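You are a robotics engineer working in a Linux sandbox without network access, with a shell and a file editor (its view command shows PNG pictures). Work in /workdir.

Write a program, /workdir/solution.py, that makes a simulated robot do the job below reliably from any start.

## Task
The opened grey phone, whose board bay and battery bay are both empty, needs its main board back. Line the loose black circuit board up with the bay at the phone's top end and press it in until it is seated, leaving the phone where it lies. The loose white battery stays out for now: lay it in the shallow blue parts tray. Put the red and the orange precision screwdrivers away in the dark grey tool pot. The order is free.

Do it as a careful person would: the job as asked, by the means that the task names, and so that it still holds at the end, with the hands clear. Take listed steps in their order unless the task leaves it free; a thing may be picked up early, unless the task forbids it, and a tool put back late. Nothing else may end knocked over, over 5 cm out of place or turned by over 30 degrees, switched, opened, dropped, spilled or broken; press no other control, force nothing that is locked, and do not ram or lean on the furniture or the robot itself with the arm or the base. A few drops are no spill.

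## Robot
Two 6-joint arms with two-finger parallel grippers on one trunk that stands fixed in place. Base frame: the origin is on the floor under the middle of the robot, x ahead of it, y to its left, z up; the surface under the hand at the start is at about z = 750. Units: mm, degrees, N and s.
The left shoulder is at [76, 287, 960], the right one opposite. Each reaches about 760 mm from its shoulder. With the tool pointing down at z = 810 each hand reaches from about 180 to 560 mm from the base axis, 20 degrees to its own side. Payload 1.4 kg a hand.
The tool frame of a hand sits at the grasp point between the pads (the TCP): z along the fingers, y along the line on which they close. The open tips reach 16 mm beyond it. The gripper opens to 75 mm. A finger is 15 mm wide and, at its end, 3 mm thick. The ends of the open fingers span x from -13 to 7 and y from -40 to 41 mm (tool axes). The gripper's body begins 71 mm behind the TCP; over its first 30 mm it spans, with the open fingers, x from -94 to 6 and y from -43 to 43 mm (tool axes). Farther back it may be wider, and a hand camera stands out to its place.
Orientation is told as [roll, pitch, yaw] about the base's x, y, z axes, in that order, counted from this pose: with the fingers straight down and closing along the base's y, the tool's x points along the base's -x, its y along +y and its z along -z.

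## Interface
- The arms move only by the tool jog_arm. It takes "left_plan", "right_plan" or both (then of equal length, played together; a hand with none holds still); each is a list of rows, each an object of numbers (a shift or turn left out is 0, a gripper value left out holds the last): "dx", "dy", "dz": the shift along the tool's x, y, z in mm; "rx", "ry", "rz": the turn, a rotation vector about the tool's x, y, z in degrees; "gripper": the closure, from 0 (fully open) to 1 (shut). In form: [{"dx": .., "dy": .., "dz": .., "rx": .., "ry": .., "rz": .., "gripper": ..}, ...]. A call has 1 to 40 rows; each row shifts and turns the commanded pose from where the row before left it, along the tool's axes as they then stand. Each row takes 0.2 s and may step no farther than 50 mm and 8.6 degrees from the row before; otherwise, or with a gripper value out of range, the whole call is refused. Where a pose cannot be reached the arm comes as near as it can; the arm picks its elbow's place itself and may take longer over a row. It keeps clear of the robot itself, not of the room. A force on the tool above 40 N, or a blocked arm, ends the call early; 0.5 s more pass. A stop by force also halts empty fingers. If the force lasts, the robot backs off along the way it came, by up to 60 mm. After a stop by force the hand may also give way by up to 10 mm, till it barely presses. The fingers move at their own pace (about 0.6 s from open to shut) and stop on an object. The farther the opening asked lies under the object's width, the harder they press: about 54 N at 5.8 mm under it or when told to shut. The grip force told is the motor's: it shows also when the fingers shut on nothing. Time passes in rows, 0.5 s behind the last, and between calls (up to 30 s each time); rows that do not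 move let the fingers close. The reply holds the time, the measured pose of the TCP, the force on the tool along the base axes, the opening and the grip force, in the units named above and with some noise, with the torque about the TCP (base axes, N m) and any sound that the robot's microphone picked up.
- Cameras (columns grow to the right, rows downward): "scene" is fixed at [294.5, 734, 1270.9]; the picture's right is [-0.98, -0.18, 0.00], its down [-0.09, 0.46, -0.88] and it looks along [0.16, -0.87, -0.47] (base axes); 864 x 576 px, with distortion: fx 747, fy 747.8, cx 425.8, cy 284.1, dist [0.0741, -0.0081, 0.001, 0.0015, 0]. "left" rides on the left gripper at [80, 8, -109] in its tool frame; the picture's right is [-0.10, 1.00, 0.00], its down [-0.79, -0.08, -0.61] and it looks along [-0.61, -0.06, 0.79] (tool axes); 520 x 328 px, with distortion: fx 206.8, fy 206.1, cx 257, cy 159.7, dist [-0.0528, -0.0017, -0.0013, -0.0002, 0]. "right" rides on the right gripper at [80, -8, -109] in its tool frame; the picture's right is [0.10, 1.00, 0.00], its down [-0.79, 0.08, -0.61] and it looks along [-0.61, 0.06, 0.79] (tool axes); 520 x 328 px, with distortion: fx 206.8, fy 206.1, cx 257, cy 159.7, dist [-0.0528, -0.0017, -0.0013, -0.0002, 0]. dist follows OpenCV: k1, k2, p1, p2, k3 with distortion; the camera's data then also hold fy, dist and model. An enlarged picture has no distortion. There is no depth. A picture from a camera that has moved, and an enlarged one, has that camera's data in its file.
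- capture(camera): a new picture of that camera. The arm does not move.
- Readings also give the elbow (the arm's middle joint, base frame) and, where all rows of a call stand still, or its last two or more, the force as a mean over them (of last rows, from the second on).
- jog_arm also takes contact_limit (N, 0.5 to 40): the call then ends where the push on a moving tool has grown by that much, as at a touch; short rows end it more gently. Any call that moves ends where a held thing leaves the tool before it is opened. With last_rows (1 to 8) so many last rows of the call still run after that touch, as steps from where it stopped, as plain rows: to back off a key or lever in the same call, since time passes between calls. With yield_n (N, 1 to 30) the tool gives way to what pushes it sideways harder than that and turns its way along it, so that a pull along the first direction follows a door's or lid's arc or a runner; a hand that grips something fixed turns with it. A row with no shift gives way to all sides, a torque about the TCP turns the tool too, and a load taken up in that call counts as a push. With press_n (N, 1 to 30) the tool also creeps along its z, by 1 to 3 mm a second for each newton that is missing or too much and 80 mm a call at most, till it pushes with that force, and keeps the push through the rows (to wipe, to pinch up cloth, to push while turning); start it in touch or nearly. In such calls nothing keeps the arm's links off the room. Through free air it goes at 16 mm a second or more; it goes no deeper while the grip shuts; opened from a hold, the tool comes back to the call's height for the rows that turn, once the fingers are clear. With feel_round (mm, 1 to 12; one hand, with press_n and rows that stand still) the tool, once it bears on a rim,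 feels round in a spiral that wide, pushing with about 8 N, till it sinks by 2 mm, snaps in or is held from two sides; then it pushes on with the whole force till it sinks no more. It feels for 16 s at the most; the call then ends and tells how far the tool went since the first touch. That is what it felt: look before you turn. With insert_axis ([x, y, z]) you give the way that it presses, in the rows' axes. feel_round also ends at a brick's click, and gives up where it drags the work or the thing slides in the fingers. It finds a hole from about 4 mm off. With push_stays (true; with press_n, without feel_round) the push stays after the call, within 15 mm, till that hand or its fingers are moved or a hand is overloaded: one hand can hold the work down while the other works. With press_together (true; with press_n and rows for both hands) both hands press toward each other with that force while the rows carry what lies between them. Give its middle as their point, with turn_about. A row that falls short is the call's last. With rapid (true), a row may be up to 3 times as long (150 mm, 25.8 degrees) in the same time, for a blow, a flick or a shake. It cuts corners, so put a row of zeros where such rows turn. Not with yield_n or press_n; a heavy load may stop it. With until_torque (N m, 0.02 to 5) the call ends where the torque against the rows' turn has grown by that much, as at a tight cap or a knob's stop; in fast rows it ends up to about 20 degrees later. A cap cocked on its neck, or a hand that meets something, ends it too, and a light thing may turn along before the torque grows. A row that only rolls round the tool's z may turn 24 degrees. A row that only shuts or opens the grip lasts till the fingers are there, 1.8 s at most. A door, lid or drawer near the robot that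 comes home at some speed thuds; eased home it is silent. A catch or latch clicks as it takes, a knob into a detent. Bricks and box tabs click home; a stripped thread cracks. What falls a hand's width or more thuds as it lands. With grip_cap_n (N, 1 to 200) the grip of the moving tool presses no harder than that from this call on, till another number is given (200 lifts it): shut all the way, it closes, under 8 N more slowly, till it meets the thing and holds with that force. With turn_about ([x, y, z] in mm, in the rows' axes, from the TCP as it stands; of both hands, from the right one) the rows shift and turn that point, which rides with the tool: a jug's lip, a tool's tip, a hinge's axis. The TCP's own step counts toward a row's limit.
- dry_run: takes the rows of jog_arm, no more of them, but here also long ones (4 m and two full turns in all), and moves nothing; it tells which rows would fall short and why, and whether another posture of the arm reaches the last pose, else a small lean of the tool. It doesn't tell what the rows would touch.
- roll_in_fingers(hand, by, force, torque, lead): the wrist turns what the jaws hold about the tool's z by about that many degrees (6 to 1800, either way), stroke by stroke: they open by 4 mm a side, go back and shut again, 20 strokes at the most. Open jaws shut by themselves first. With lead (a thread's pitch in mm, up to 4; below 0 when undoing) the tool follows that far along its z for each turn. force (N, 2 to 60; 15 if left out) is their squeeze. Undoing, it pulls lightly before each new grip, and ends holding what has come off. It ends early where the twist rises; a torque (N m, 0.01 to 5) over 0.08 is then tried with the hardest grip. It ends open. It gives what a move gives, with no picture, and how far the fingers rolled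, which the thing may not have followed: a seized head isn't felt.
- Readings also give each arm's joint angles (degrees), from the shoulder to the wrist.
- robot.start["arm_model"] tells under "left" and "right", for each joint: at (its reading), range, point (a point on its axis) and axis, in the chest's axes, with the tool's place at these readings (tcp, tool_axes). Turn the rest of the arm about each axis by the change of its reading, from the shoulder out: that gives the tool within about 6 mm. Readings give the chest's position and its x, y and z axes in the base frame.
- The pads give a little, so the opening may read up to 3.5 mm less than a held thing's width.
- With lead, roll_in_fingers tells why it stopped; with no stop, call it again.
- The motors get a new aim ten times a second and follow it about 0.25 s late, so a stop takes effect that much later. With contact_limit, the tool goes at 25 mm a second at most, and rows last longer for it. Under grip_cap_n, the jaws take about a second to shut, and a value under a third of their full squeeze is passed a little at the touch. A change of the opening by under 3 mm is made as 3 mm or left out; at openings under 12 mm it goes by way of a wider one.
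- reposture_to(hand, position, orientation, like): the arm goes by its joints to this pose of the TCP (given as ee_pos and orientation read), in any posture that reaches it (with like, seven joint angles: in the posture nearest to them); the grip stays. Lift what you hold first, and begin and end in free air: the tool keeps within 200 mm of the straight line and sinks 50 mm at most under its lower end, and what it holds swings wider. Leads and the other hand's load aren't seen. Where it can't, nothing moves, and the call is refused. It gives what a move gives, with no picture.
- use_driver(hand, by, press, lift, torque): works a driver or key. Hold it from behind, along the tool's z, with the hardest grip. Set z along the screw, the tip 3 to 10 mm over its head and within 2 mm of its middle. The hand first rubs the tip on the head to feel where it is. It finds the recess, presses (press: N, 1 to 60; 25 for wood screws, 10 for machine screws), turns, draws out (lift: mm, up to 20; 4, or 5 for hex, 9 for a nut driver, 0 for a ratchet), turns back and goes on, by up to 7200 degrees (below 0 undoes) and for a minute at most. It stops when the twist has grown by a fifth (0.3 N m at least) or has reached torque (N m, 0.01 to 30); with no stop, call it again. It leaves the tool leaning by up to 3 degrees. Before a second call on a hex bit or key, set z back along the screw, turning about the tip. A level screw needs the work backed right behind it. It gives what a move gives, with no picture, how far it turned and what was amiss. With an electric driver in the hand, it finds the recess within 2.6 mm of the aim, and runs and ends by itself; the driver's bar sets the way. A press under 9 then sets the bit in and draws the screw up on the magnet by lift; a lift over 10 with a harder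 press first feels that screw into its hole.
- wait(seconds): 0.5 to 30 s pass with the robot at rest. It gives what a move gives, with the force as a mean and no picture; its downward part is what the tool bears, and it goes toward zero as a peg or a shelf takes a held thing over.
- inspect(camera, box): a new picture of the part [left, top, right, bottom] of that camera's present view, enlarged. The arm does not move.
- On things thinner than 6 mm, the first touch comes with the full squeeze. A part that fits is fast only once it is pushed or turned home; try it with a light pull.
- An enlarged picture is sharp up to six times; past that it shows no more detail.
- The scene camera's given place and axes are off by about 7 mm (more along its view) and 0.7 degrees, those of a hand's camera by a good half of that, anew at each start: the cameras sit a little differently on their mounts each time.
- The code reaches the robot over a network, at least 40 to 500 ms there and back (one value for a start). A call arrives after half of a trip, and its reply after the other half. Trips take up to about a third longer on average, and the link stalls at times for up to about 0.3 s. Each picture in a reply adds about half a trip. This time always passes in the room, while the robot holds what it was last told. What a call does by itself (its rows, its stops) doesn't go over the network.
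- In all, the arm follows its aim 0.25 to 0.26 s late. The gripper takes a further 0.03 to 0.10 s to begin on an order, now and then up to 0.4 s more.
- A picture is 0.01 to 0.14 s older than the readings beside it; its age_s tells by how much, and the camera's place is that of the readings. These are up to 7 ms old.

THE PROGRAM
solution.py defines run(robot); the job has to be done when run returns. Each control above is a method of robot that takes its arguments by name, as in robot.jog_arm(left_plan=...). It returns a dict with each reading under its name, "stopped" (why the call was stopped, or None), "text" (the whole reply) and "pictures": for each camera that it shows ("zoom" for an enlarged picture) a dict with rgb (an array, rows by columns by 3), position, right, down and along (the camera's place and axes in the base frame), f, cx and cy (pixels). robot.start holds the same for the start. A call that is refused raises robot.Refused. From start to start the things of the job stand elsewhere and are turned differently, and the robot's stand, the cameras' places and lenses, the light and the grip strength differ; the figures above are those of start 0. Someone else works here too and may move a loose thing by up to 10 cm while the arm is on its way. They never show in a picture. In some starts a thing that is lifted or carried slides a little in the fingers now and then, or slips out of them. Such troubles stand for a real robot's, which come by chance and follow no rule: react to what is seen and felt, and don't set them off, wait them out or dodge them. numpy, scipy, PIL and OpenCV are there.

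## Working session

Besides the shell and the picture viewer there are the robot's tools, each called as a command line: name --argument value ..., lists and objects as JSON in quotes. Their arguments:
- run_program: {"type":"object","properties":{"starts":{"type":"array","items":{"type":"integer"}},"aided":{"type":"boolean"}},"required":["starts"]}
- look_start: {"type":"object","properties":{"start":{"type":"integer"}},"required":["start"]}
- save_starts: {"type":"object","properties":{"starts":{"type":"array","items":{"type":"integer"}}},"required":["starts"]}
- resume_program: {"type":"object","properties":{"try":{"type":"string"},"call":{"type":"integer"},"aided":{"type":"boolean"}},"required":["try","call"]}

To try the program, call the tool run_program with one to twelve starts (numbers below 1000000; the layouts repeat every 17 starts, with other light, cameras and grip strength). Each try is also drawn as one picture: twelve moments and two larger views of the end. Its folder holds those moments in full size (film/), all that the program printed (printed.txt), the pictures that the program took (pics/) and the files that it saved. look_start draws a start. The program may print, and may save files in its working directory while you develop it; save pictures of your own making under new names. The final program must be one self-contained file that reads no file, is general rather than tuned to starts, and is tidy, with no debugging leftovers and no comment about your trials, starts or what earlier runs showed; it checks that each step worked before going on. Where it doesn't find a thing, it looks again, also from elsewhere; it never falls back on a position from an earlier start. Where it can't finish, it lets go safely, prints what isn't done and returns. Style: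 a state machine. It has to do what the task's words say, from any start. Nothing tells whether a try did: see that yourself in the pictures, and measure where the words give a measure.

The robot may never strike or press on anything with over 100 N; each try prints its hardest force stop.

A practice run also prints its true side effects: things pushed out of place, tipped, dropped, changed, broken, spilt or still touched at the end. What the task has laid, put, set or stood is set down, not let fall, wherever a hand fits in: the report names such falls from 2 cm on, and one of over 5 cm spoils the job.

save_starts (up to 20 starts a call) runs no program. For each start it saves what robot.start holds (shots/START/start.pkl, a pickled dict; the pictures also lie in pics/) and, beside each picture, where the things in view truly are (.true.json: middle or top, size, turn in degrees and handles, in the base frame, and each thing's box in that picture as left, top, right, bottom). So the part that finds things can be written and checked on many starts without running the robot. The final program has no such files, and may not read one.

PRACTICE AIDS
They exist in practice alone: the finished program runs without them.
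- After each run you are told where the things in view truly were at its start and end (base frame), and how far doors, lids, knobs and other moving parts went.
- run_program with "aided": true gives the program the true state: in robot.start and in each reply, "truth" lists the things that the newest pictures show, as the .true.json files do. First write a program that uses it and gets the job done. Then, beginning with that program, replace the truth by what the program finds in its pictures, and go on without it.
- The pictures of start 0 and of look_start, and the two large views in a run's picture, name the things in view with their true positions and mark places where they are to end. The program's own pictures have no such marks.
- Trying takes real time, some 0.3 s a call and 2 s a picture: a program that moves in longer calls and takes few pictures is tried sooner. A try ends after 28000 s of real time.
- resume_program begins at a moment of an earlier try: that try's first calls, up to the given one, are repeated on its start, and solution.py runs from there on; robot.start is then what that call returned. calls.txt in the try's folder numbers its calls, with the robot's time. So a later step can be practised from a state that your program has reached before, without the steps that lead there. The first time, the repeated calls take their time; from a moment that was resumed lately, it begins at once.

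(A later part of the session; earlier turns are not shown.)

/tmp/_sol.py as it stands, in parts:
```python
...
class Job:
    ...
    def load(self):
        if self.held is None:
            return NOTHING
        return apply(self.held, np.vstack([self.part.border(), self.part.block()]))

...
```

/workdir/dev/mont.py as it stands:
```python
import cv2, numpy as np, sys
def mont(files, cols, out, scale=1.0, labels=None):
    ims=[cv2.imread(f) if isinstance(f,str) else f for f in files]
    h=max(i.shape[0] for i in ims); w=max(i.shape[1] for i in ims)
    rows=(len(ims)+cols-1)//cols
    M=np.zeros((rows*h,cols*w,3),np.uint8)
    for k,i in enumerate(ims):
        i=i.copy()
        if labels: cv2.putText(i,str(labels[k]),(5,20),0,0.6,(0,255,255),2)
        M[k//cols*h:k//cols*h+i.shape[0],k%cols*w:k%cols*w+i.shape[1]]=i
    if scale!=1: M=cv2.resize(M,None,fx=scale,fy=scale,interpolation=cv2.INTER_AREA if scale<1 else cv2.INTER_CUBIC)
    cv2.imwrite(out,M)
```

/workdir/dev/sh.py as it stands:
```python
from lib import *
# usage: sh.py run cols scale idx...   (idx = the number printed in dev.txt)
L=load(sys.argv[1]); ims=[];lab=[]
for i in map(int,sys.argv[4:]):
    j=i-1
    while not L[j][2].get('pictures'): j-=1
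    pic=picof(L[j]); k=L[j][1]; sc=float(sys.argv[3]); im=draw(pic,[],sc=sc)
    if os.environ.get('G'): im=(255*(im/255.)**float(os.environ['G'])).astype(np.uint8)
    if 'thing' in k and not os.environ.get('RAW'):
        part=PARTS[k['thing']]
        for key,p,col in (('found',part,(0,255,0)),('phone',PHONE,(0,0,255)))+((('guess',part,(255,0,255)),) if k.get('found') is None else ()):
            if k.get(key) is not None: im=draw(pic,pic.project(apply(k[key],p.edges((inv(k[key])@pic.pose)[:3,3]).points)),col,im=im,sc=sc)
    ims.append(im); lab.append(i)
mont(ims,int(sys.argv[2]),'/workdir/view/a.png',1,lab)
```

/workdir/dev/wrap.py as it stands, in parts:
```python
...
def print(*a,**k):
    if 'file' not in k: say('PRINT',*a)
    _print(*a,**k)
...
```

run_program --starts '[20,22,23,24]' --aided true

```text
start 20: the program ran to its end; ended at 240 s after 183 calls; force stops 0; side effects: none; picture: runs/018_start20/film.png
truly, at the start (base frame, mm): red precision screwdriver middle [299.0, 306.0, 754.0], turned -90.0 degrees; grey tool pot middle [485.0, 334.0, 790.0], turned 55.0 degrees; orange precision screwdriver middle [414.0, 30.0, 755.0], turned -8.0 degrees; white phone battery middle [430.0, -49.0, 752.0], turned 0.0 degrees; blue parts tray top [399.0, -137.0, 752.0], turned -4.0 degrees; opened grey phone middle [232.0, 70.0, 753.0], turned -90.0 degrees; black head mount plate middle [524.0, -294.0, 758.0], turned -86.0 degrees; short side strap middle [522.0, -259.0, 757.0]; blue parts tray middle [399.0, -137.0, 758.0], turned 0.0 degrees; black head strap middle [568.0, -296.0, 759.0]; light blue taped cable middle [536.0, -453.0, 713.0]; black main board middle [419.0, 210.0, 752.0], turned -90.0 degrees; purple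 back cover middle [665.0, -214.0, 758.0], turned 89.0 degrees; dark blue phone middle [664.0, -205.0, 754.0], turned 90.0 degrees; green main board middle [616.0, -100.0, 755.0], turned 112.0 degrees; blue bottle cap middle [538.0, 479.0, 1061.0], turned -50.0 degrees
truly, at the end (base frame, mm): red precision screwdriver middle [492.0, 330.0, 796.0], turned -52.0 degrees; grey tool pot middle [488.0, 334.0, 790.0], turned 55.0 degrees; orange precision screwdriver middle [488.0, 338.0, 796.0], turned -9.0 degrees; white phone battery middle [400.0, -140.0, 756.0], turned -91.0 degrees; blue parts tray top [399.0, -138.0, 752.0], turned -4.0 degrees; opened grey phone middle [231.0, 71.0, 753.0], turned -89.0 degrees; blue bottle cap middle [538.0, 479.0, 1061.0], turned -50.0 degrees; blue parts tray middle [399.0, -138.0, 758.0], turned -1.0 degrees; large water bottle middle [538.0, 479.0, 907.0], turned -50.0 degrees; black main board middle [280.0, 72.0, 755.0], turned -91.0 degrees; black head mount plate middle [524.0, -294.0, 758.0], turned -86.0 degrees; short side strap middle [522.0, -259.0, 757.0]; loudspeaker module middle [167.0, 50.0, 754.0], turned -89.0 degrees; black head strap middle [568.0, -296.0, 759.0]; light blue taped cable middle [536.0, -453.0, 713.0]
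truly, parts that move: clear swing hood turns from 0 (shut) to 72 (open) degrees: -0 at the start, -0 to -0 on the way, -0 at the end
all is done

start 22: the program ran to its end; ended at 450 s after 321 calls; force stops 0; side effects: none; picture: runs/018_start22/film.png
truly, at the start (base frame, mm): red precision screwdriver middle [299.0, 256.0, 754.0], turned -90.0 degrees; grey tool pot middle [480.0, 243.0, 790.0], turned -172.0 degrees; orange precision screwdriver middle [414.0, -21.0, 755.0], turned -8.0 degrees; white phone battery middle [430.0, -99.0, 752.0], turned 0.0 degrees; blue parts tray top [324.0, -246.0, 752.0], turned -146.0 degrees; opened grey phone middle [232.0, 20.0, 753.0], turned -90.0 degrees; loudspeaker module middle [168.0, 0.0, 754.0], turned -90.0 degrees; black main board middle [419.0, 160.0, 752.0], turned -90.0 degrees; blue parts tray middle [324.0, -246.0, 758.0], turned -142.0 degrees; blue bottle cap middle [538.0, 429.0, 1061.0], turned -50.0 degrees; large water bottle middle [538.0, 429.0, 907.0], turned -50.0 degrees; used tissue wad middle [596.0, -51.0, 753.0]; short side strap middle [522.0, -309.0, 757.0]; green main board middle [616.0, -150.0, 755.0], turned 112.0 degrees
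truly, at the end (base frame, mm): red precision screwdriver middle [493.0, 237.0, 796.0], turned -32.0 degrees; grey tool pot middle [491.0, 241.0, 790.0], turned -172.0 degrees; orange precision screwdriver middle [488.0, 248.0, 796.0], turned 144.0 degrees; white phone battery middle [322.0, -248.0, 756.0], turned -52.0 degrees; blue parts tray top [324.0, -246.0, 752.0], turned -146.0 degrees; opened grey phone middle [233.0, 47.0, 753.0], turned -78.0 degrees; blue parts tray middle [324.0, -246.0, 758.0], turned -142.0 degrees; blue bottle cap middle [538.0, 429.0, 1061.0], turned -50.0 degrees; large water bottle middle [538.0, 429.0, 907.0], turned -50.0 degrees; short side strap middle [522.0, -309.0, 757.0]; black head mount plate middle [524.0, -345.0, 758.0], turned -86.0 degrees; black main board middle [281.0, 58.0, 757.0], turned -82.0 degrees; black head strap middle [568.0, -347.0, 759.0]; loudspeaker module middle [174.0, 14.0, 754.0], turned -78.0 degrees; light blue taped cable middle [536.0, -503.0, 713.0]
truly, parts that move: clear swing hood turns from 0 (shut) to 72 (open) degrees: -0 at the start, -0 to -0 on the way, -0 at the end; watch bracelet end turns from 0 (shut) to 100 (open) degrees: -0 at the start, -0 to -0 on the way, -0 at the end; black phone power key slides from 0 (shut) to 1 (open) mm: -0 at the start, -0 to -0 on the way, -0 at the end
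check_bay: the board is not seen over its bay
take: stopped in row 3 (left hand): the held thing left the tool; the commanded pose is now the measured one
recover: the main board is not in the fingers
take: the main board is not in the fingers
the right arm keeps its command: it found no way there; nothing moved
stand_in_pot: the tool pot is not where it was
take: the main board is not in the fingers
take: the main board is not in the fingers
take: the main board is not in the fingers
take: the main board is not in the fingers
the main board is not seated in the phone

start 23: the program ran to its end; ended at 412 s after 255 calls; force stops 0; side effects: none; picture: runs/018_start23/film.png
truly, at the start (base frame, mm): red precision screwdriver middle [399.0, 206.0, 754.0], turned -90.0 degrees; grey tool pot middle [588.0, 258.0, 790.0], turned 66.0 degrees; orange precision screwdriver middle [514.0, -71.0, 755.0], turned -8.0 degrees; white phone battery middle [530.0, -149.0, 752.0], turned 0.0 degrees; blue parts tray top [329.0, -238.0, 752.0], turned -178.0 degrees; opened grey phone middle [332.0, -30.0, 753.0], turned -90.0 degrees; loudspeaker module middle [268.0, -50.0, 754.0], turned -90.0 degrees; blue parts tray middle [329.0, -238.0, 758.0], turned -175.0 degrees; blue bottle cap middle [638.0, 379.0, 1061.0], turned -50.0 degrees; large water bottle middle [638.0, 379.0, 907.0], turned -50.0 degrees; black main board middle [519.0, 110.0, 752.0], turned -90.0 degrees
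truly, at the end (base frame, mm): red precision screwdriver middle [599.0, 256.0, 796.0], turned -41.0 degrees; grey tool pot middle [594.0, 259.0, 790.0], turned 67.0 degrees; orange precision screwdriver middle [592.0, 262.0, 798.0], turned 74.0 degrees; white phone battery middle [330.0, -241.0, 756.0], turned -85.0 degrees; blue parts tray top [329.0, -239.0, 752.0], turned -178.0 degrees; opened grey phone middle [331.0, -30.0, 753.0], turned -90.0 degrees; blue parts tray middle [329.0, -239.0, 758.0], turned -175.0 degrees; loudspeaker module middle [267.0, -50.0, 754.0], turned -90.0 degrees; blue bottle cap middle [638.0, 379.0, 1061.0], turned -50.0 degrees; large water bottle middle [638.0, 379.0, 907.0], turned -50.0 degrees; black main board middle [381.0, -30.0, 755.0], turned -90.0 degrees; short side strap middle [622.0, -359.0, 757.0]; black head mount plate middle [624.0, -395.0, 758.0], turned -86.0 degrees
truly, parts that move: clear swing hood turns from 0 (shut) to 72 (open) degrees: -0 at the start, -0 to -0 on the way, -0 at the end; watch bracelet end turns from 0 (shut) to 100 (open) degrees: -0 at the start, -0 to -0 on the way, -0 at the end; grey phone power key slides from 0 (shut) to 1 (open) mm: -0 at the start, -0 to -0 on the way, -0 at the end
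take: stopped in row 6 (right hand): the held thing left the tool; the commanded pose is now the measured one
all is done

start 24: the program ran to its end; ended at 243 s after 180 calls; force stops 0; side effects: none; picture: runs/018_start24/film.png
truly, at the start (base frame, mm): red precision screwdriver middle [299.0, 306.0, 754.0], turned -90.0 degrees; grey tool pot middle [486.0, 320.0, 790.0], turned 8.0 degrees; orange precision screwdriver middle [414.0, 30.0, 755.0], turned -8.0 degrees; white phone battery middle [430.0, -49.0, 752.0], turned 0.0 degrees; blue parts tray top [258.0, -124.0, 752.0], turned 156.0 degrees; opened grey phone middle [232.0, 70.0, 753.0], turned -90.0 degrees; black head mount plate middle [524.0, -294.0, 758.0], turned -86.0 degrees; short side strap middle [522.0, -259.0, 757.0]; black head strap middle [568.0, -296.0, 759.0]; blue parts tray middle [258.0, -124.0, 758.0], turned 159.0 degrees; light blue taped cable middle [536.0, -453.0, 713.0]; black main board middle [419.0, 210.0, 752.0], turned -90.0 degrees; purple back cover middle [665.0, -214.0, 758.0], turned 89.0 degrees; dark blue phone middle [664.0, -205.0, 754.0], turned 90.0 degrees; green main board middle [616.0, -100.0, 755.0], turned 112.0 degrees; loudspeaker module middle [168.0, 50.0, 754.0], turned -90.0 degrees
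truly, at the end (base frame, mm): red precision screwdriver middle [492.0, 314.0, 796.0], turned -27.0 degrees; grey tool pot middle [490.0, 319.0, 790.0], turned 9.0 degrees; orange precision screwdriver middle [497.0, 322.0, 798.0], turned 47.0 degrees; white phone battery middle [258.0, -129.0, 756.0], turned -111.0 degrees; blue parts tray top [258.0, -124.0, 752.0], turned 156.0 degrees; opened grey phone middle [232.0, 70.0, 753.0], turned -90.0 degrees; blue parts tray middle [258.0, -124.0, 758.0], turned 159.0 degrees; blue bottle cap middle [538.0, 479.0, 1061.0], turned -50.0 degrees; large water bottle middle [538.0, 479.0, 907.0], turned -50.0 degrees; black main board middle [282.0, 70.0, 755.0], turned -90.0 degrees; black head mount plate middle [524.0, -294.0, 758.0], turned -86.0 degrees; short side strap middle [522.0, -259.0, 757.0]; loudspeaker module middle [168.0, 50.0, 754.0], turned -90.0 degrees; black head strap middle [568.0, -296.0, 759.0]; light blue taped cable middle [536.0, -453.0, 713.0]
truly, parts that move: clear swing hood turns from 0 (shut) to 72 (open) degrees: -0 at the start, -0 to -0 on the way, -0 at the end
all is done
```

```bash
cd /workdir; python3 dev/s.py 018; grep -v "wide\|bottle" runs/018_start22/dev.txt | cut -c1-185 | awk '/LOCATE main/{f=1} f' | sed -n 1,62p
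```

```text
018_start20 | B@29: a a t lu cb p snap26 cb | R@77: a t (h-) ln a t pot (120   handle_shows False) cp | O@128: a t pot (148   handle_shows False) cp | T@156: a t tray ct FINISH 
   184 PRINT all is done
   
018_start22 | B@14: a t lu cb 
   46 PRINT check_bay: the board is not seen over its bay
    RECOVER a t 
   60 PRINT take: stopped in row 3 (left hand): the held thing left the tool; the commanded pose is now the measured one
    RECOVER 
   68 PRINT recover: the main board is not in the fingers
    a t 
   76 PRINT take: the main board is not in the fingers
    RECOVER | R@92: a <94    !! ['right hand out of reach, approached as far as the arm can: > 
   94 PRINT the right arm keeps its command: it found no way there; nothing moved
    a t ln a t pot (142   handle_shows False) cp | O@150: a t pot n n n n 
   173 PRINT stand_in_pot: the tool pot is not where it was
    RECOVER n n n n n n a t pot (225   handle_shows False) cp | T@233: a a t tray ct n | B@260: a t 
   269 PRINT take: the main board is not in the fingers
    RECOVER a t 
   283 PRINT take: the main board is not in the fingers
    RECOVER a t 
   300 PRINT take: the main board is not in the fingers
    RECOVER a t 
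   314 PRINT take: the main board is not in the fingers
    RECOVER FINISH 
   321 PRINT the main board is not seated in the phone
   
018_start23 | B@25: a t lu cb p snap28 cb | R@87: a t ln a t pot (134   handle_shows False) cp | O@142: a t t (h-) ln a t pot (200   handle_shows False) cp | T@208: a a t 
   225 PRINT take: stopped in row 6 (right hand): the held thing left the tool; the commanded pose is now the measured one
    RECOVER a t tray ct FINISH 
   256 PRINT all is done
   
018_start24 | B@29: a t lu cb p snap26 cb | R@76: a t (h-) ln a t pot (117   handle_shows False) cp | O@125: a a t pot (h-) (147   handle_shows False) cp | T@155: a t tray ct FINISH 
   181 PRINT all is done
   
 14 LOCATE main board
 14 APPROACH main board
 14   plan ('left', Grasp(cost=2.0, along=0, yaw=270, lean=0, roll=0, width=44, opening=58), 'None')
 17   sight l main board OK m 0.79 sup 0.80 sh 1.00 [419.9 157.2 750.0 | 0.0 0.0 -3.8]err [ 0.9 -2.8] true [419, 160, 752] y-90 t0
 17 TAKE main board
 19   sight l main board OK m 0.75 sup 0.76 sh 1.00 [418.8 158.9 750.0 | 0.0 0.0 -3.5]err [-0.2 -1.1] true [419, 160, 752] y-90 t0
 24   touch [ 0.4 -0.5 -1.1] [2.6, -1.6, 5.0]
 27   hand True m 0.60 sup 0.80 sh 0.89 w 43.3 [0.8 -0.7 -0.2 | -0.8 -0.4 0.2] err [-0.9 -1.8] true [419, 161, 781] y-90 t1
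 27 LINE_UP main board
 29   sight l phone OK m 0.54 sup 0.96 sh 0.79 [281.9 13.6 750.0 | 0.0 0.0 -4.0]err [-0.4 -2.9] true [232, 20, 753] y-90 t0
 31   bay [0.1 -2.0 25.7 | 0.1 0.4 -0.5] sup 0.78 sh 0.89 ph sup 0.94 sh 0.43 (array([ 0., -1., 25.]), -1.0, 2, [774.0, 781.0])
 38   bay [1.3 0.3 10.2 | 0.3 -0.3 0.1] sup 0.74 sh 0.89 ph sup 0.98 sh 0.34 (array([1., 1., 9.]), 0.0, 1, [759.0, 765.0])
 42   bay [-0.3 0.5 9.7 | 0.3 0.2 -0.0] sup 0.76 sh 0.88 ph sup 0.99 sh 0.31 (array([-1.,  1.,  8.]), 0.0, 1, [758.0, 764.0])
 42   release [279.3 15.7 775.2 | -1.1 0.8 -93.6] 43.3
 45 CHECK_BAY main board
 46 PRINT check_bay: the board is not seen over its bay
 46 RECOVER main board
 50   sight l main board OK m 0.67 sup 0.67 sh 1.00 [280.4 18.1 756.3 | -0.1 -1.2 -4.0]err [-0.6 -3.9] true [281, 22, 756] y-91 t0
 50 LOCATE main board
 50 APPROACH main board
 50   plan ('left', Grasp(cost=0.0, along=0, yaw=0, lean=0, roll=0, width=64.5, opening=75.0), 'None')
 53   sight l main board OK m 0.70 sup 0.75 sh 1.00 [277.2 21.0 755.4 | -0.1 -1.7 -4.0]err [-3.8 -1. ] true [281, 22, 756] y-91 t0
 53 TAKE main board
 55   sight l main board OK m 0.67 sup 0.72 sh 1.00 [276.3 20.6 755.0 | 0.4 0.2 -4.0]err [-4.7 -1.5] true [281, 22, 756] y-91 t0
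 60    !! ['stopped in row 3 (left hand): the held thing left the tool; the commanded pose is now the measured one'] [-3.1, 3.8, 0.1]
 60 PRINT take: stopped in row 3 (left hand): the held thing left the tool; the commanded pose is now the measured one
 60 RECOVER main board
 64   release [278.7 20.1 812.4 | 0.4 0.2 -3.9] 0.0
 68 PRINT recover: the main board is not in the fingers
 68 LOCATE main board
 68 APPROACH main board
 68   plan ('left', Grasp(cost=0.0, along=0, yaw=0, lean=0, roll=0, width=64.5, opening=75.0), 'None')
 71   sight l main board OK m 0.68 sup 0.75 sh 1.00 [275.4 22.1 755.3 | 0.1 -0.3 -4.2]err [-5.6 -1.9] true [281, 24, 756] y-90 t0
 71 TAKE main board
 73   sight l main board OK m 0.66 sup 0.73 sh 1.00 [276.1 22.9 755.3 | 0.5 0.2 -3.8]err [-4.9 -1.1] true [281, 24, 756] y-90 t0
 76 PRINT take: the main board is not in the fingers
 76 RECOVER main board
 85   touch [ 1.7 -0.3 -1. ] [0.4, -0.8, 4.6]
 86   release [278.2 22.2 770.9 | 0.7 -0.0 -3.8] 71.6
 92   sight l main board OK m 0.74 sup 0.81 sh 1.00 [279.4 23.6 756.6 | 0.5 -1.4 -3.3]err [-4.6 -0.4] true [284, 24, 756] y-90 t0
 92 LOCATE red screwdriver
 92 APPROACH red screwdriver
 92   plan ('right', Grasp(cost=2.25, along=23.0, yaw=180, lean=0, roll=-15, width=7.0, opening=22.25), 'None')
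 94    !! ['right hand out of reach, approached as far as the arm can: row 22 (row 22: the arm would meet the other arm; short by 31.0 mm and 6.0 degrees)'] [-3.7, -9.0, 0.1]
 94 PRINT the right arm keeps its command: it found no way there; nothing moved
 97   sight r red screwdriver OK m 0.88 None [236.9 266.7 750.0 | 0.0 0.0 4.0]err [-11.2  14.3] true [299, 256, 754] y-90 t88
 97 APPROACH red screwdriver
 97   plan ('left', Grasp(cost=1.54, along=44, yaw=0, lean=7, roll=-8, width=7.0, opening=24.0), '[367.6 152.8 750.0 | 0.0 0.0 64.0]')
102   sight l red screwdriver OK m 0.88 None [238.2 257.0 750.0 | 0.0 0.0 0.4]err [-9.8  1.3] true [299, 256, 754] y-90 t88
102 TAKE red screwdriver
105   sight l red screwdriver OK m 0.86 None [238.7 256.4 750.0 | 0.0 0.0 0.5]err [-9.3  0.9] true [299, 256, 754] y-90 t88
108   touch [-0.3  0.4  0.8] [-0.9, 0.2, 7.2]
113   hand True m 0.86 None w 5.5 [3.5 -0.1 0.0 | -0.0 0.0 0.3] err [-5.5  0.8] true [299, 259, 786] y-88 t89
113 LAY_NEARER red screwdriver
118   touch [4.7 1.3 1.4] [-0.6, -0.3, 5.5]
119   release [393.3 196.0 768.6 | -0.6 -8.0 64.5] 5.5
123   sight l red screwdriver OK m 0.86 None [374.6 154.1 750.0 | 0.0 0.0 65.7]err [-9.4 -2.4] true [405, 203, 754] y-25 t88
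123 APPROACH red screwdriver
123   plan ('left', Grasp(cost=0.0, along=23.0, yaw=180, lean=0, roll=0, width=7.0, opening=26.0), 'None')
126   sight l red screwdriver OK m 0.94 None [382.0 150.3 750.0 | 0.0 0.0 65.1]err [-1.5 -6.4] true [405, 203, 754] y-25 t88
126 TAKE red screwdriver
129   sight l red screwdriver OK m 0.92 None [382.6 151.5 750.0 | 0.0 0.0 65.3]err [-1.1 -5.2] true [405, 203, 754] y-25 t88
```

```bash
cd /workdir; G=0.7 python3 dev/sh.py 018_start22 3 1 42 46 55 169 171 173; grep -v "bottle" runs/018_start22/dev.txt | cut -c1-170 | awk '$1>=160 && $1<=215'
```

```text
162   touch [-0.5 -0.1  2.1] [-1.1, -0.8, 5.0]
167   hand True m 0.90 None w 5.7 [1.5 2.3 0.0 | 0.0 -0.0 0.3] err [-4.4  0.4] true [404, -22, 784] y5 t87
167 STAND_IN_POT orange screwdriver
169   sight r tool pot NO m 0.31 sup 0.36 sh 1.00 [485.4 239.2 830. ]
170    wide tool pot 0.28(497,259) 0.21(411,193) 0.21(509,105)
171   sight r tool pot NO m 0.30 sup 0.38 sh 1.00 [497.4 259.2 830. ]
172   sight r tool pot NO m 0.11 None [411.4 193.2 830. ]
173   sight r tool pot NO m 0.16 sup 0.19 sh 0.45 [509.4 105.2 830. ]
173 PRINT stand_in_pot: the tool pot is not where it was
173 RECOVER orange screwdriver
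180   touch [ 0.3 -0.5  3.2] [0.6, -0.1, 6.6]
181   release [411.7 -51.9 770.2 | 0.0 0.0 -85.0] 5.7
187   sight r orange screwdriver OK m 0.92 None [412.0 -72.5 750.0 | 0.0 0.0 96.0]err [-3.3  0.2] true [410, -22, 755] y7 t85
187 LOCATE orange screwdriver
190    wide tool pot 0.24(299,-158) 0.23(473,375) 0.21(561,113)
191   sight l tool pot NO m 0.21 sup 0.20 sh 1.00 [ 299.4 -158.1  830. ]
192   sight l tool pot NO m 0.22 sup 0.24 sh 0.74 [473.4 375.9 830. ]
193   sight l tool pot NO m 0.17 sup 0.20 sh 1.00 [561.4 113.9 830. ]
196   fingers sup 0.96 sh 1.00 [-0.5  2.6  5.5]
197    wide tool pot 0.25(289,-228) 0.24(443,-88) 0.23(437,101)
198   sight r tool pot NO m 0.21 sup 0.13 sh 1.00 [ 289.4 -228.2  830. ]
199   sight r tool pot NO m 0.17 sup 0.11 sh 0.63 [443.4 -88.2 830. ]
200   sight r tool pot NO m 0.16 sup 0.13 sh 0.95 [437.4 101.8 830. ]
203    wide tool pot 0.47(486,237) 0.30(482,387) 0.24(560,131)
204   sight l tool pot OK m 0.43 sup 0.82 sh 1.00 [484.9 238.1 750.0 | 0.0 0.0 -0.1]err [-6.1 -2.9] true [491, 241, 790] y-172 t0
204 APPROACH orange screwdriver
204   plan ('right', Grasp(cost=0.0, along=23.0, yaw=180, lean=0, roll=0, width=7.0, opening=26.0), 'None')
208   sight r orange screwdriver OK m 0.93 None [413.2 -70.6 750.0 | 0.0 0.0 96.1]err [-2.2  2.1] true [410, -22, 755] y7 t85
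208 TAKE orange screwdriver
211   sight r orange screwdriver OK m 0.92 None [413.3 -71.6 750.0 | 0.0 0.0 96.1]err [-2.1  1.2] true [410, -22, 755] y7 t85
214   touch [ 0.7 -0.6 -0. ] [-0.2, -0.7, 6.9]
```

View /workdir/view/a.png

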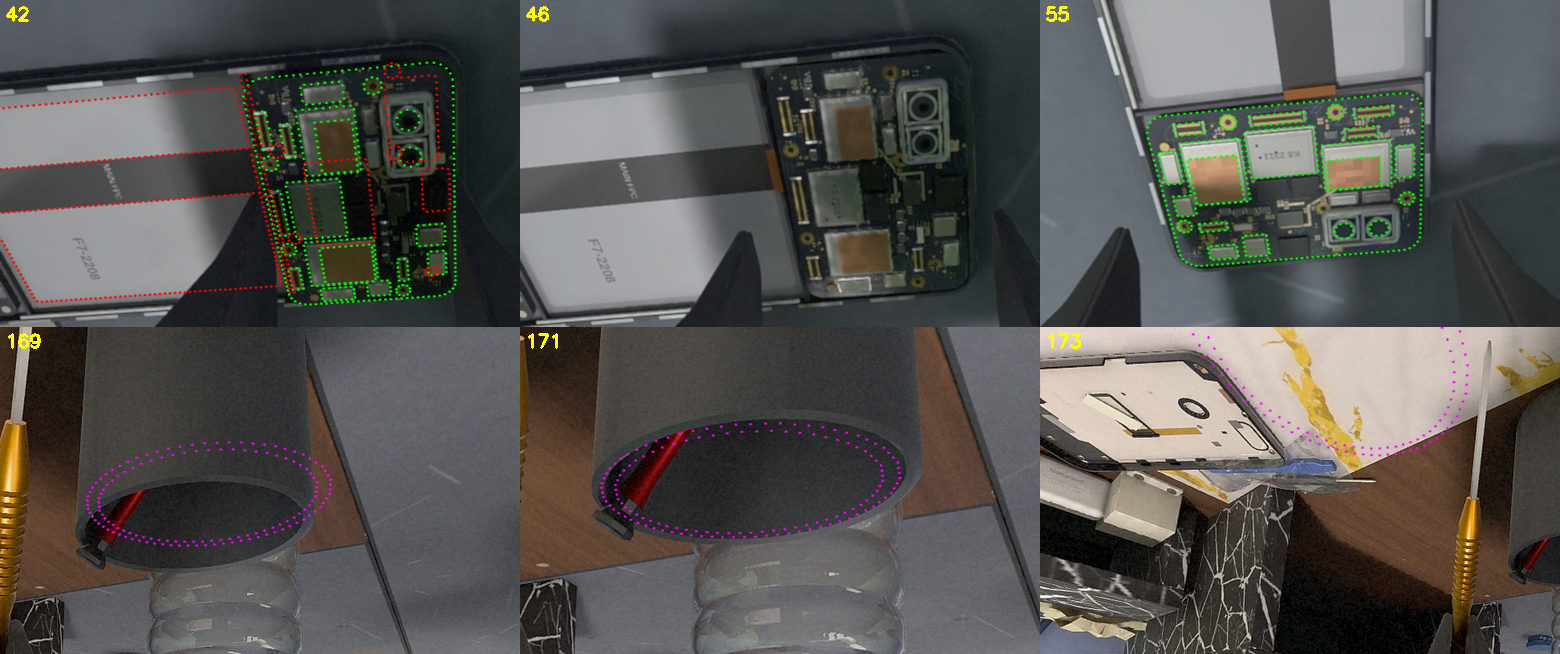

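```bash
cd /workdir; python3 - <<'P'
import cv2,numpy as np,json
ims=[]
for s in (3,4,9,11):
    im=cv2.imread(f'shots/{s}/pics/000_scene.png'); d=json.load(open(f'shots/{s}/pics/000_scene.json')); print(s,d['position'])
    ims.append(cv2.resize(im,None,fx=0.85,fy=0.85))
cv2.imwrite('view/a.png',np.vstack([np.hstack(ims[:2]),np.hstack(ims[2:])]))
P
```

```text
3 [180.2, 860.9, 1159.9]
4 [936.0, -671.7, 1196.5]
9 [347.8, 735.2, 1117.5]
11 [820.4, -748.4, 1187.0]
```

View /workdir/view/a.png

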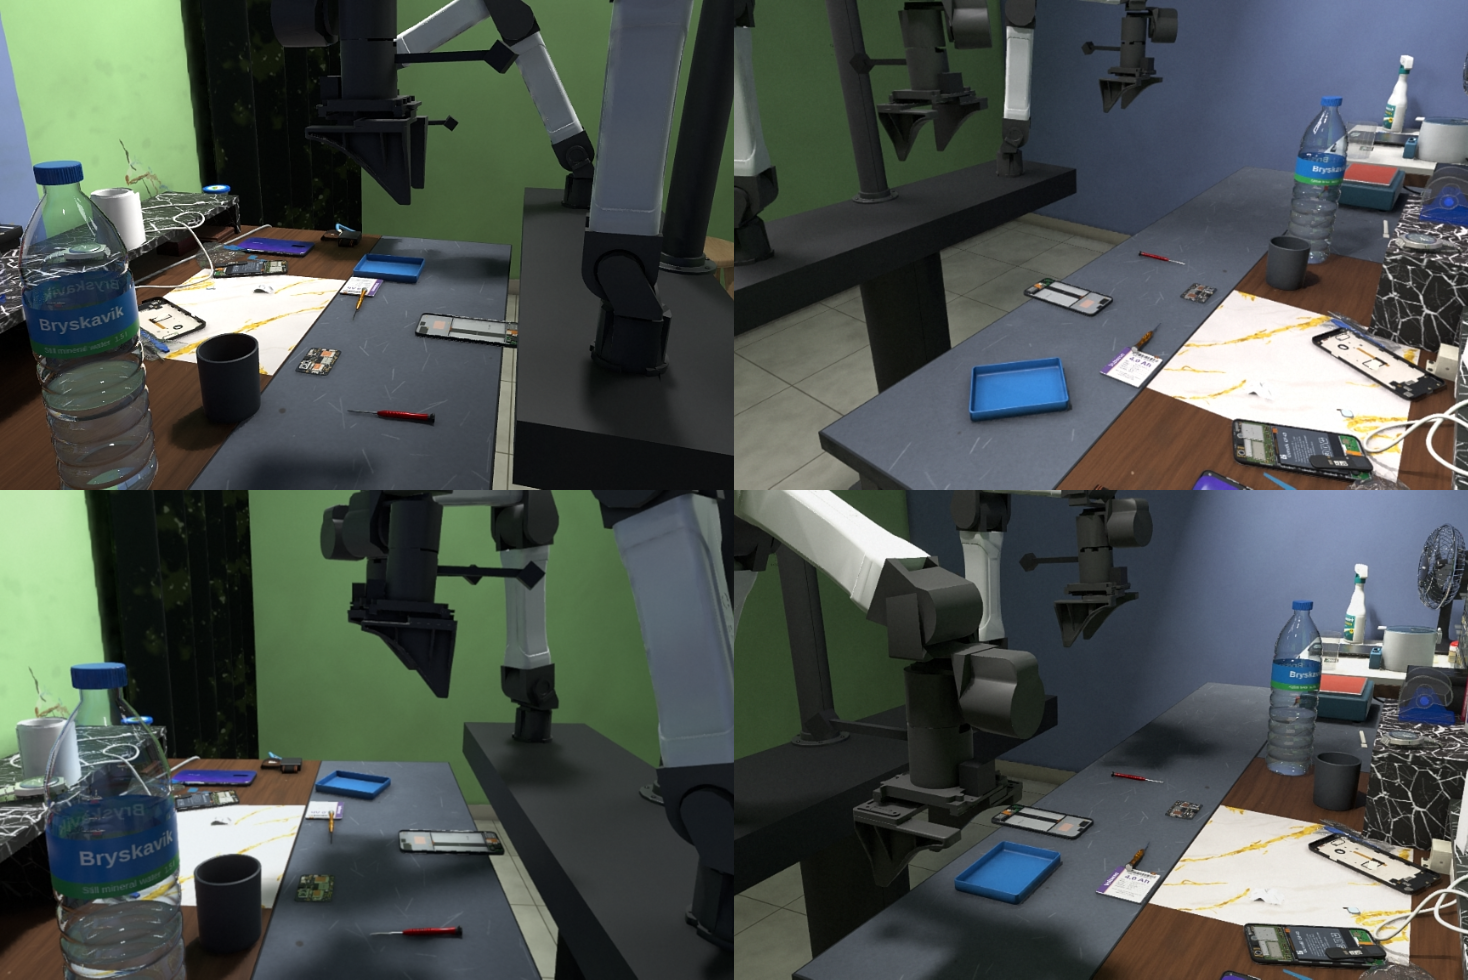

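```bash
cd /workdir; grep -v "bottle\|wide" runs/018_start23/dev.txt | cut -c1-170 | awk '$1>=208 && $1<=245'; cd dev; python3 - <<'P'
from lib import *
for run,side,rng in (('018_start23','right',range(220,228)),('018_start22','left',range(56,64)),('016_start20','left',range(276,281)),('016_start21','right',range(272,278))):
    L=load(run)
    for i in rng:
        n,k,r=L[i]
        if n=='jog_arm': print(run[-2:],i,len(k[side+'_plan']),k.get('grip_cap_n'),r['clock'],r[side+'_ee_pos'],r[side+'_grip_width'],r[side+'_finger_force'],r[side+'_wrist_force'],(r['stopped'] or '')[:30])
P
cd ..; G=0.7 python3 dev/sh.py 018_start23 3 1 134 218 230
```

```text
208   shows True
208 LOCATE battery
208 APPROACH battery
208   plan ('right', Grasp(cost=0.0, along=0, yaw=90, lean=0, roll=0, width=61.5, opening=75.0), 'None')
212   sight r battery OK m 0.66 sup 0.92 sh 0.89 [526.4 -145.3 750.0 | 0.0 0.0 0.1]err [-2.6  3.7] true [529, -149, 752] y0 t0
212 APPROACH battery
212   plan ('right', Grasp(cost=0.0, along=0, yaw=90, lean=0, roll=0, width=61.5, opening=75.0), 'None')
215   sight r battery OK m 0.74 sup 0.94 sh 1.00 [523.2 -145.3 750.0 | 0.0 0.0 0.3]err [-5.8  3.7] true [529, -149, 752] y0 t0
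215 TAKE battery
217   sight r battery OK m 0.71 sup 0.84 sh 1.00 [523.7 -144.6 750.0 | 0.0 0.0 0.2]err [-5.3  4.4] true [529, -149, 752] y0 t0
223   touch [ 1.  -0.4  0.3] [-8.4, -3.6, 5.8]
225    !! ['stopped in row 6 (right hand): the held thing left the tool; the commanded pose is now the measured one'] [-9.8, -5.2, -0.1]
225 PRINT take: stopped in row 6 (right hand): the held thing left the tool; the commanded pose is now the measured one
225 RECOVER battery
226   release [524.3 -144.0 800.6 | -0.1 -0.0 90.1] 0.0
231   sight r battery OK m 0.81 sup 0.93 sh 1.00 [523.0 -148.2 750.0 | 0.0 0.0 0.1]err [-6.   0.8] true [529, -149, 752] y0 t0
231 LOCATE battery
231 APPROACH battery
231   plan ('right', Grasp(cost=0.0, along=0, yaw=90, lean=0, roll=0, width=61.5, opening=75.0), 'None')
234   sight r battery OK m 0.75 sup 0.94 sh 1.00 [522.8 -147.7 750.0 | 0.0 0.0 -0.2]err [-6.2  1.3] true [529, -149, 752] y0 t0
234 TAKE battery
236   sight r battery OK m 0.73 sup 0.84 sh 1.00 [522.3 -147.1 750.0 | 0.0 0.0 -0.1]err [-6.7  1.9] true [529, -149, 752] y0 t0
239   touch [0.1 0.3 1.6] [2.9, 1.2, 5.4]
242   hand True m 0.55 sup 0.79 sh 0.78 w 61.2 [-0.2 0.1 -0.4 | -1.2 -0.3 -0.1] err [-6.6  1.3] true [527, -149, 781] y0 t0
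242 LAY_IN_TRAY battery
244   sight r tray OK m 0.68 sup 1.00 sh 0.58 [325.3 -237.7 750.0 | 0.0 0.0 4.7]err [-3.7  0.3] true [329, -238, 758] y-175 t0
245   hand True m 0.50 sup 0.95 sh 0.79 w 61.2 [-0.4 0.8 -1.7 | -0.2 -0.7 -0.3] err [-5.2  1.1] true [344, -232, 795] y-84 t1
23 220 1 None 356.0 [529.8, -143.8, 775.0] 74.8 0.1 [8.8, 3.4, -1.1] 
23 221 5 None 357.8 [530.2, -143.7, 768.1] 74.6 0.0 [1.0, 0.2, 2.7] 
23 222 1 None 358.9 [529.8, -143.7, 767.2] 74.6 0.0 [-8.4, -3.6, 5.8] 
23 223 2 25.0 361.1 [529.2, -142.9, 767.3] 61.2 26.2 [5.7, 2.0, 6.1] 
23 224 6 None 364.0 [529.9, -143.1, 802.2] 37.0 0.1 [-9.8, -5.2, -0.1] stopped in row 6 (right hand):
23 225 2 25.0 365.8 [529.5, -143.9, 801.4] 0.0 30.8 [-11.8, -4.9, -0.3] 
23 226 2 200.0 368.0 [529.9, -143.3, 802.4] 15.0 0.1 [0.6, 0.5, 0.6] 
23 227 8 None 370.5 [529.7, -143.1, 853.4] 15.0 0.1 [-7.3, -3.6, -2.4] 
22 56 1 None 70.6 [281.1, 13.0, 781.1] 75.0 0.1 [-2.8, 2.1, 0.2] 
22 57 5 None 72.2 [280.8, 12.9, 775.0] 75.0 0.0 [0.4, 0.2, 2.0] 
22 58 2 22.0 73.8 [279.6, 13.6, 773.6] 64.0 20.8 [-1.9, 1.7, 1.3] 
22 59 6 None 75.4 [281.4, 12.1, 791.4] 40.3 0.1 [-3.1, 3.8, 0.1] stopped in row 3 (left hand): 
22 60 2 22.0 76.3 [280.1, 11.2, 791.5] 20.4 0.0 [1.9, -3.0, -1.2] 
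22 61 5 None 78.0 [281.3, 10.0, 816.9] 0.0 43.2 [1.1, 0.7, -1.9] 
22 63 4 None 80.2 [281.8, 13.2, 813.6] 0.0 43.7 [-2.8, 2.4, 0.0] 
20 276 1 None 295.1 [409.8, -9.3, 766.6] 25.6 0.0 [-5.1, 5.7, 4.8] 
20 277 2 45.0 296.8 [411.4, -9.1, 766.2] 8.6 41.9 [4.2, -5.1, 6.0] 
20 278 6 None 298.5 [413.4, -8.9, 798.1] 0.0 43.6 [-0.2, -1.0, -0.2] stopped in row 6 (left hand): 
20 279 1 None 299.3 [413.5, -9.3, 798.5] 0.0 43.6 [4.4, -4.0, -0.2] 
20 280 2 200.0 300.4 [413.4, -9.2, 798.3] 15.1 0.1 [1.0, 0.1, 0.7] 
21 272 2 25.0 409.4 [504.5, -125.7, 765.4] 61.1 20.5 [3.1, 1.4, 6.6] 
21 273 6 None 411.5 [505.1, -126.1, 796.9] 61.1 21.6 [-0.8, -0.2, -2.6] 
21 275 10 None 415.5 [528.9, -236.5, 802.6] 33.5 0.0 [5.2, 0.6, 0.0] stopped in row 9 (right hand):
21 276 1 None 416.5 [528.8, -236.6, 802.5] 9.6 0.1 [1.8, 0.7, -0.4] 
21 277 2 200.0 418.0 [528.8, -236.6, 802.4] 17.4 0.0 [1.5, 0.3, -0.1] 
```

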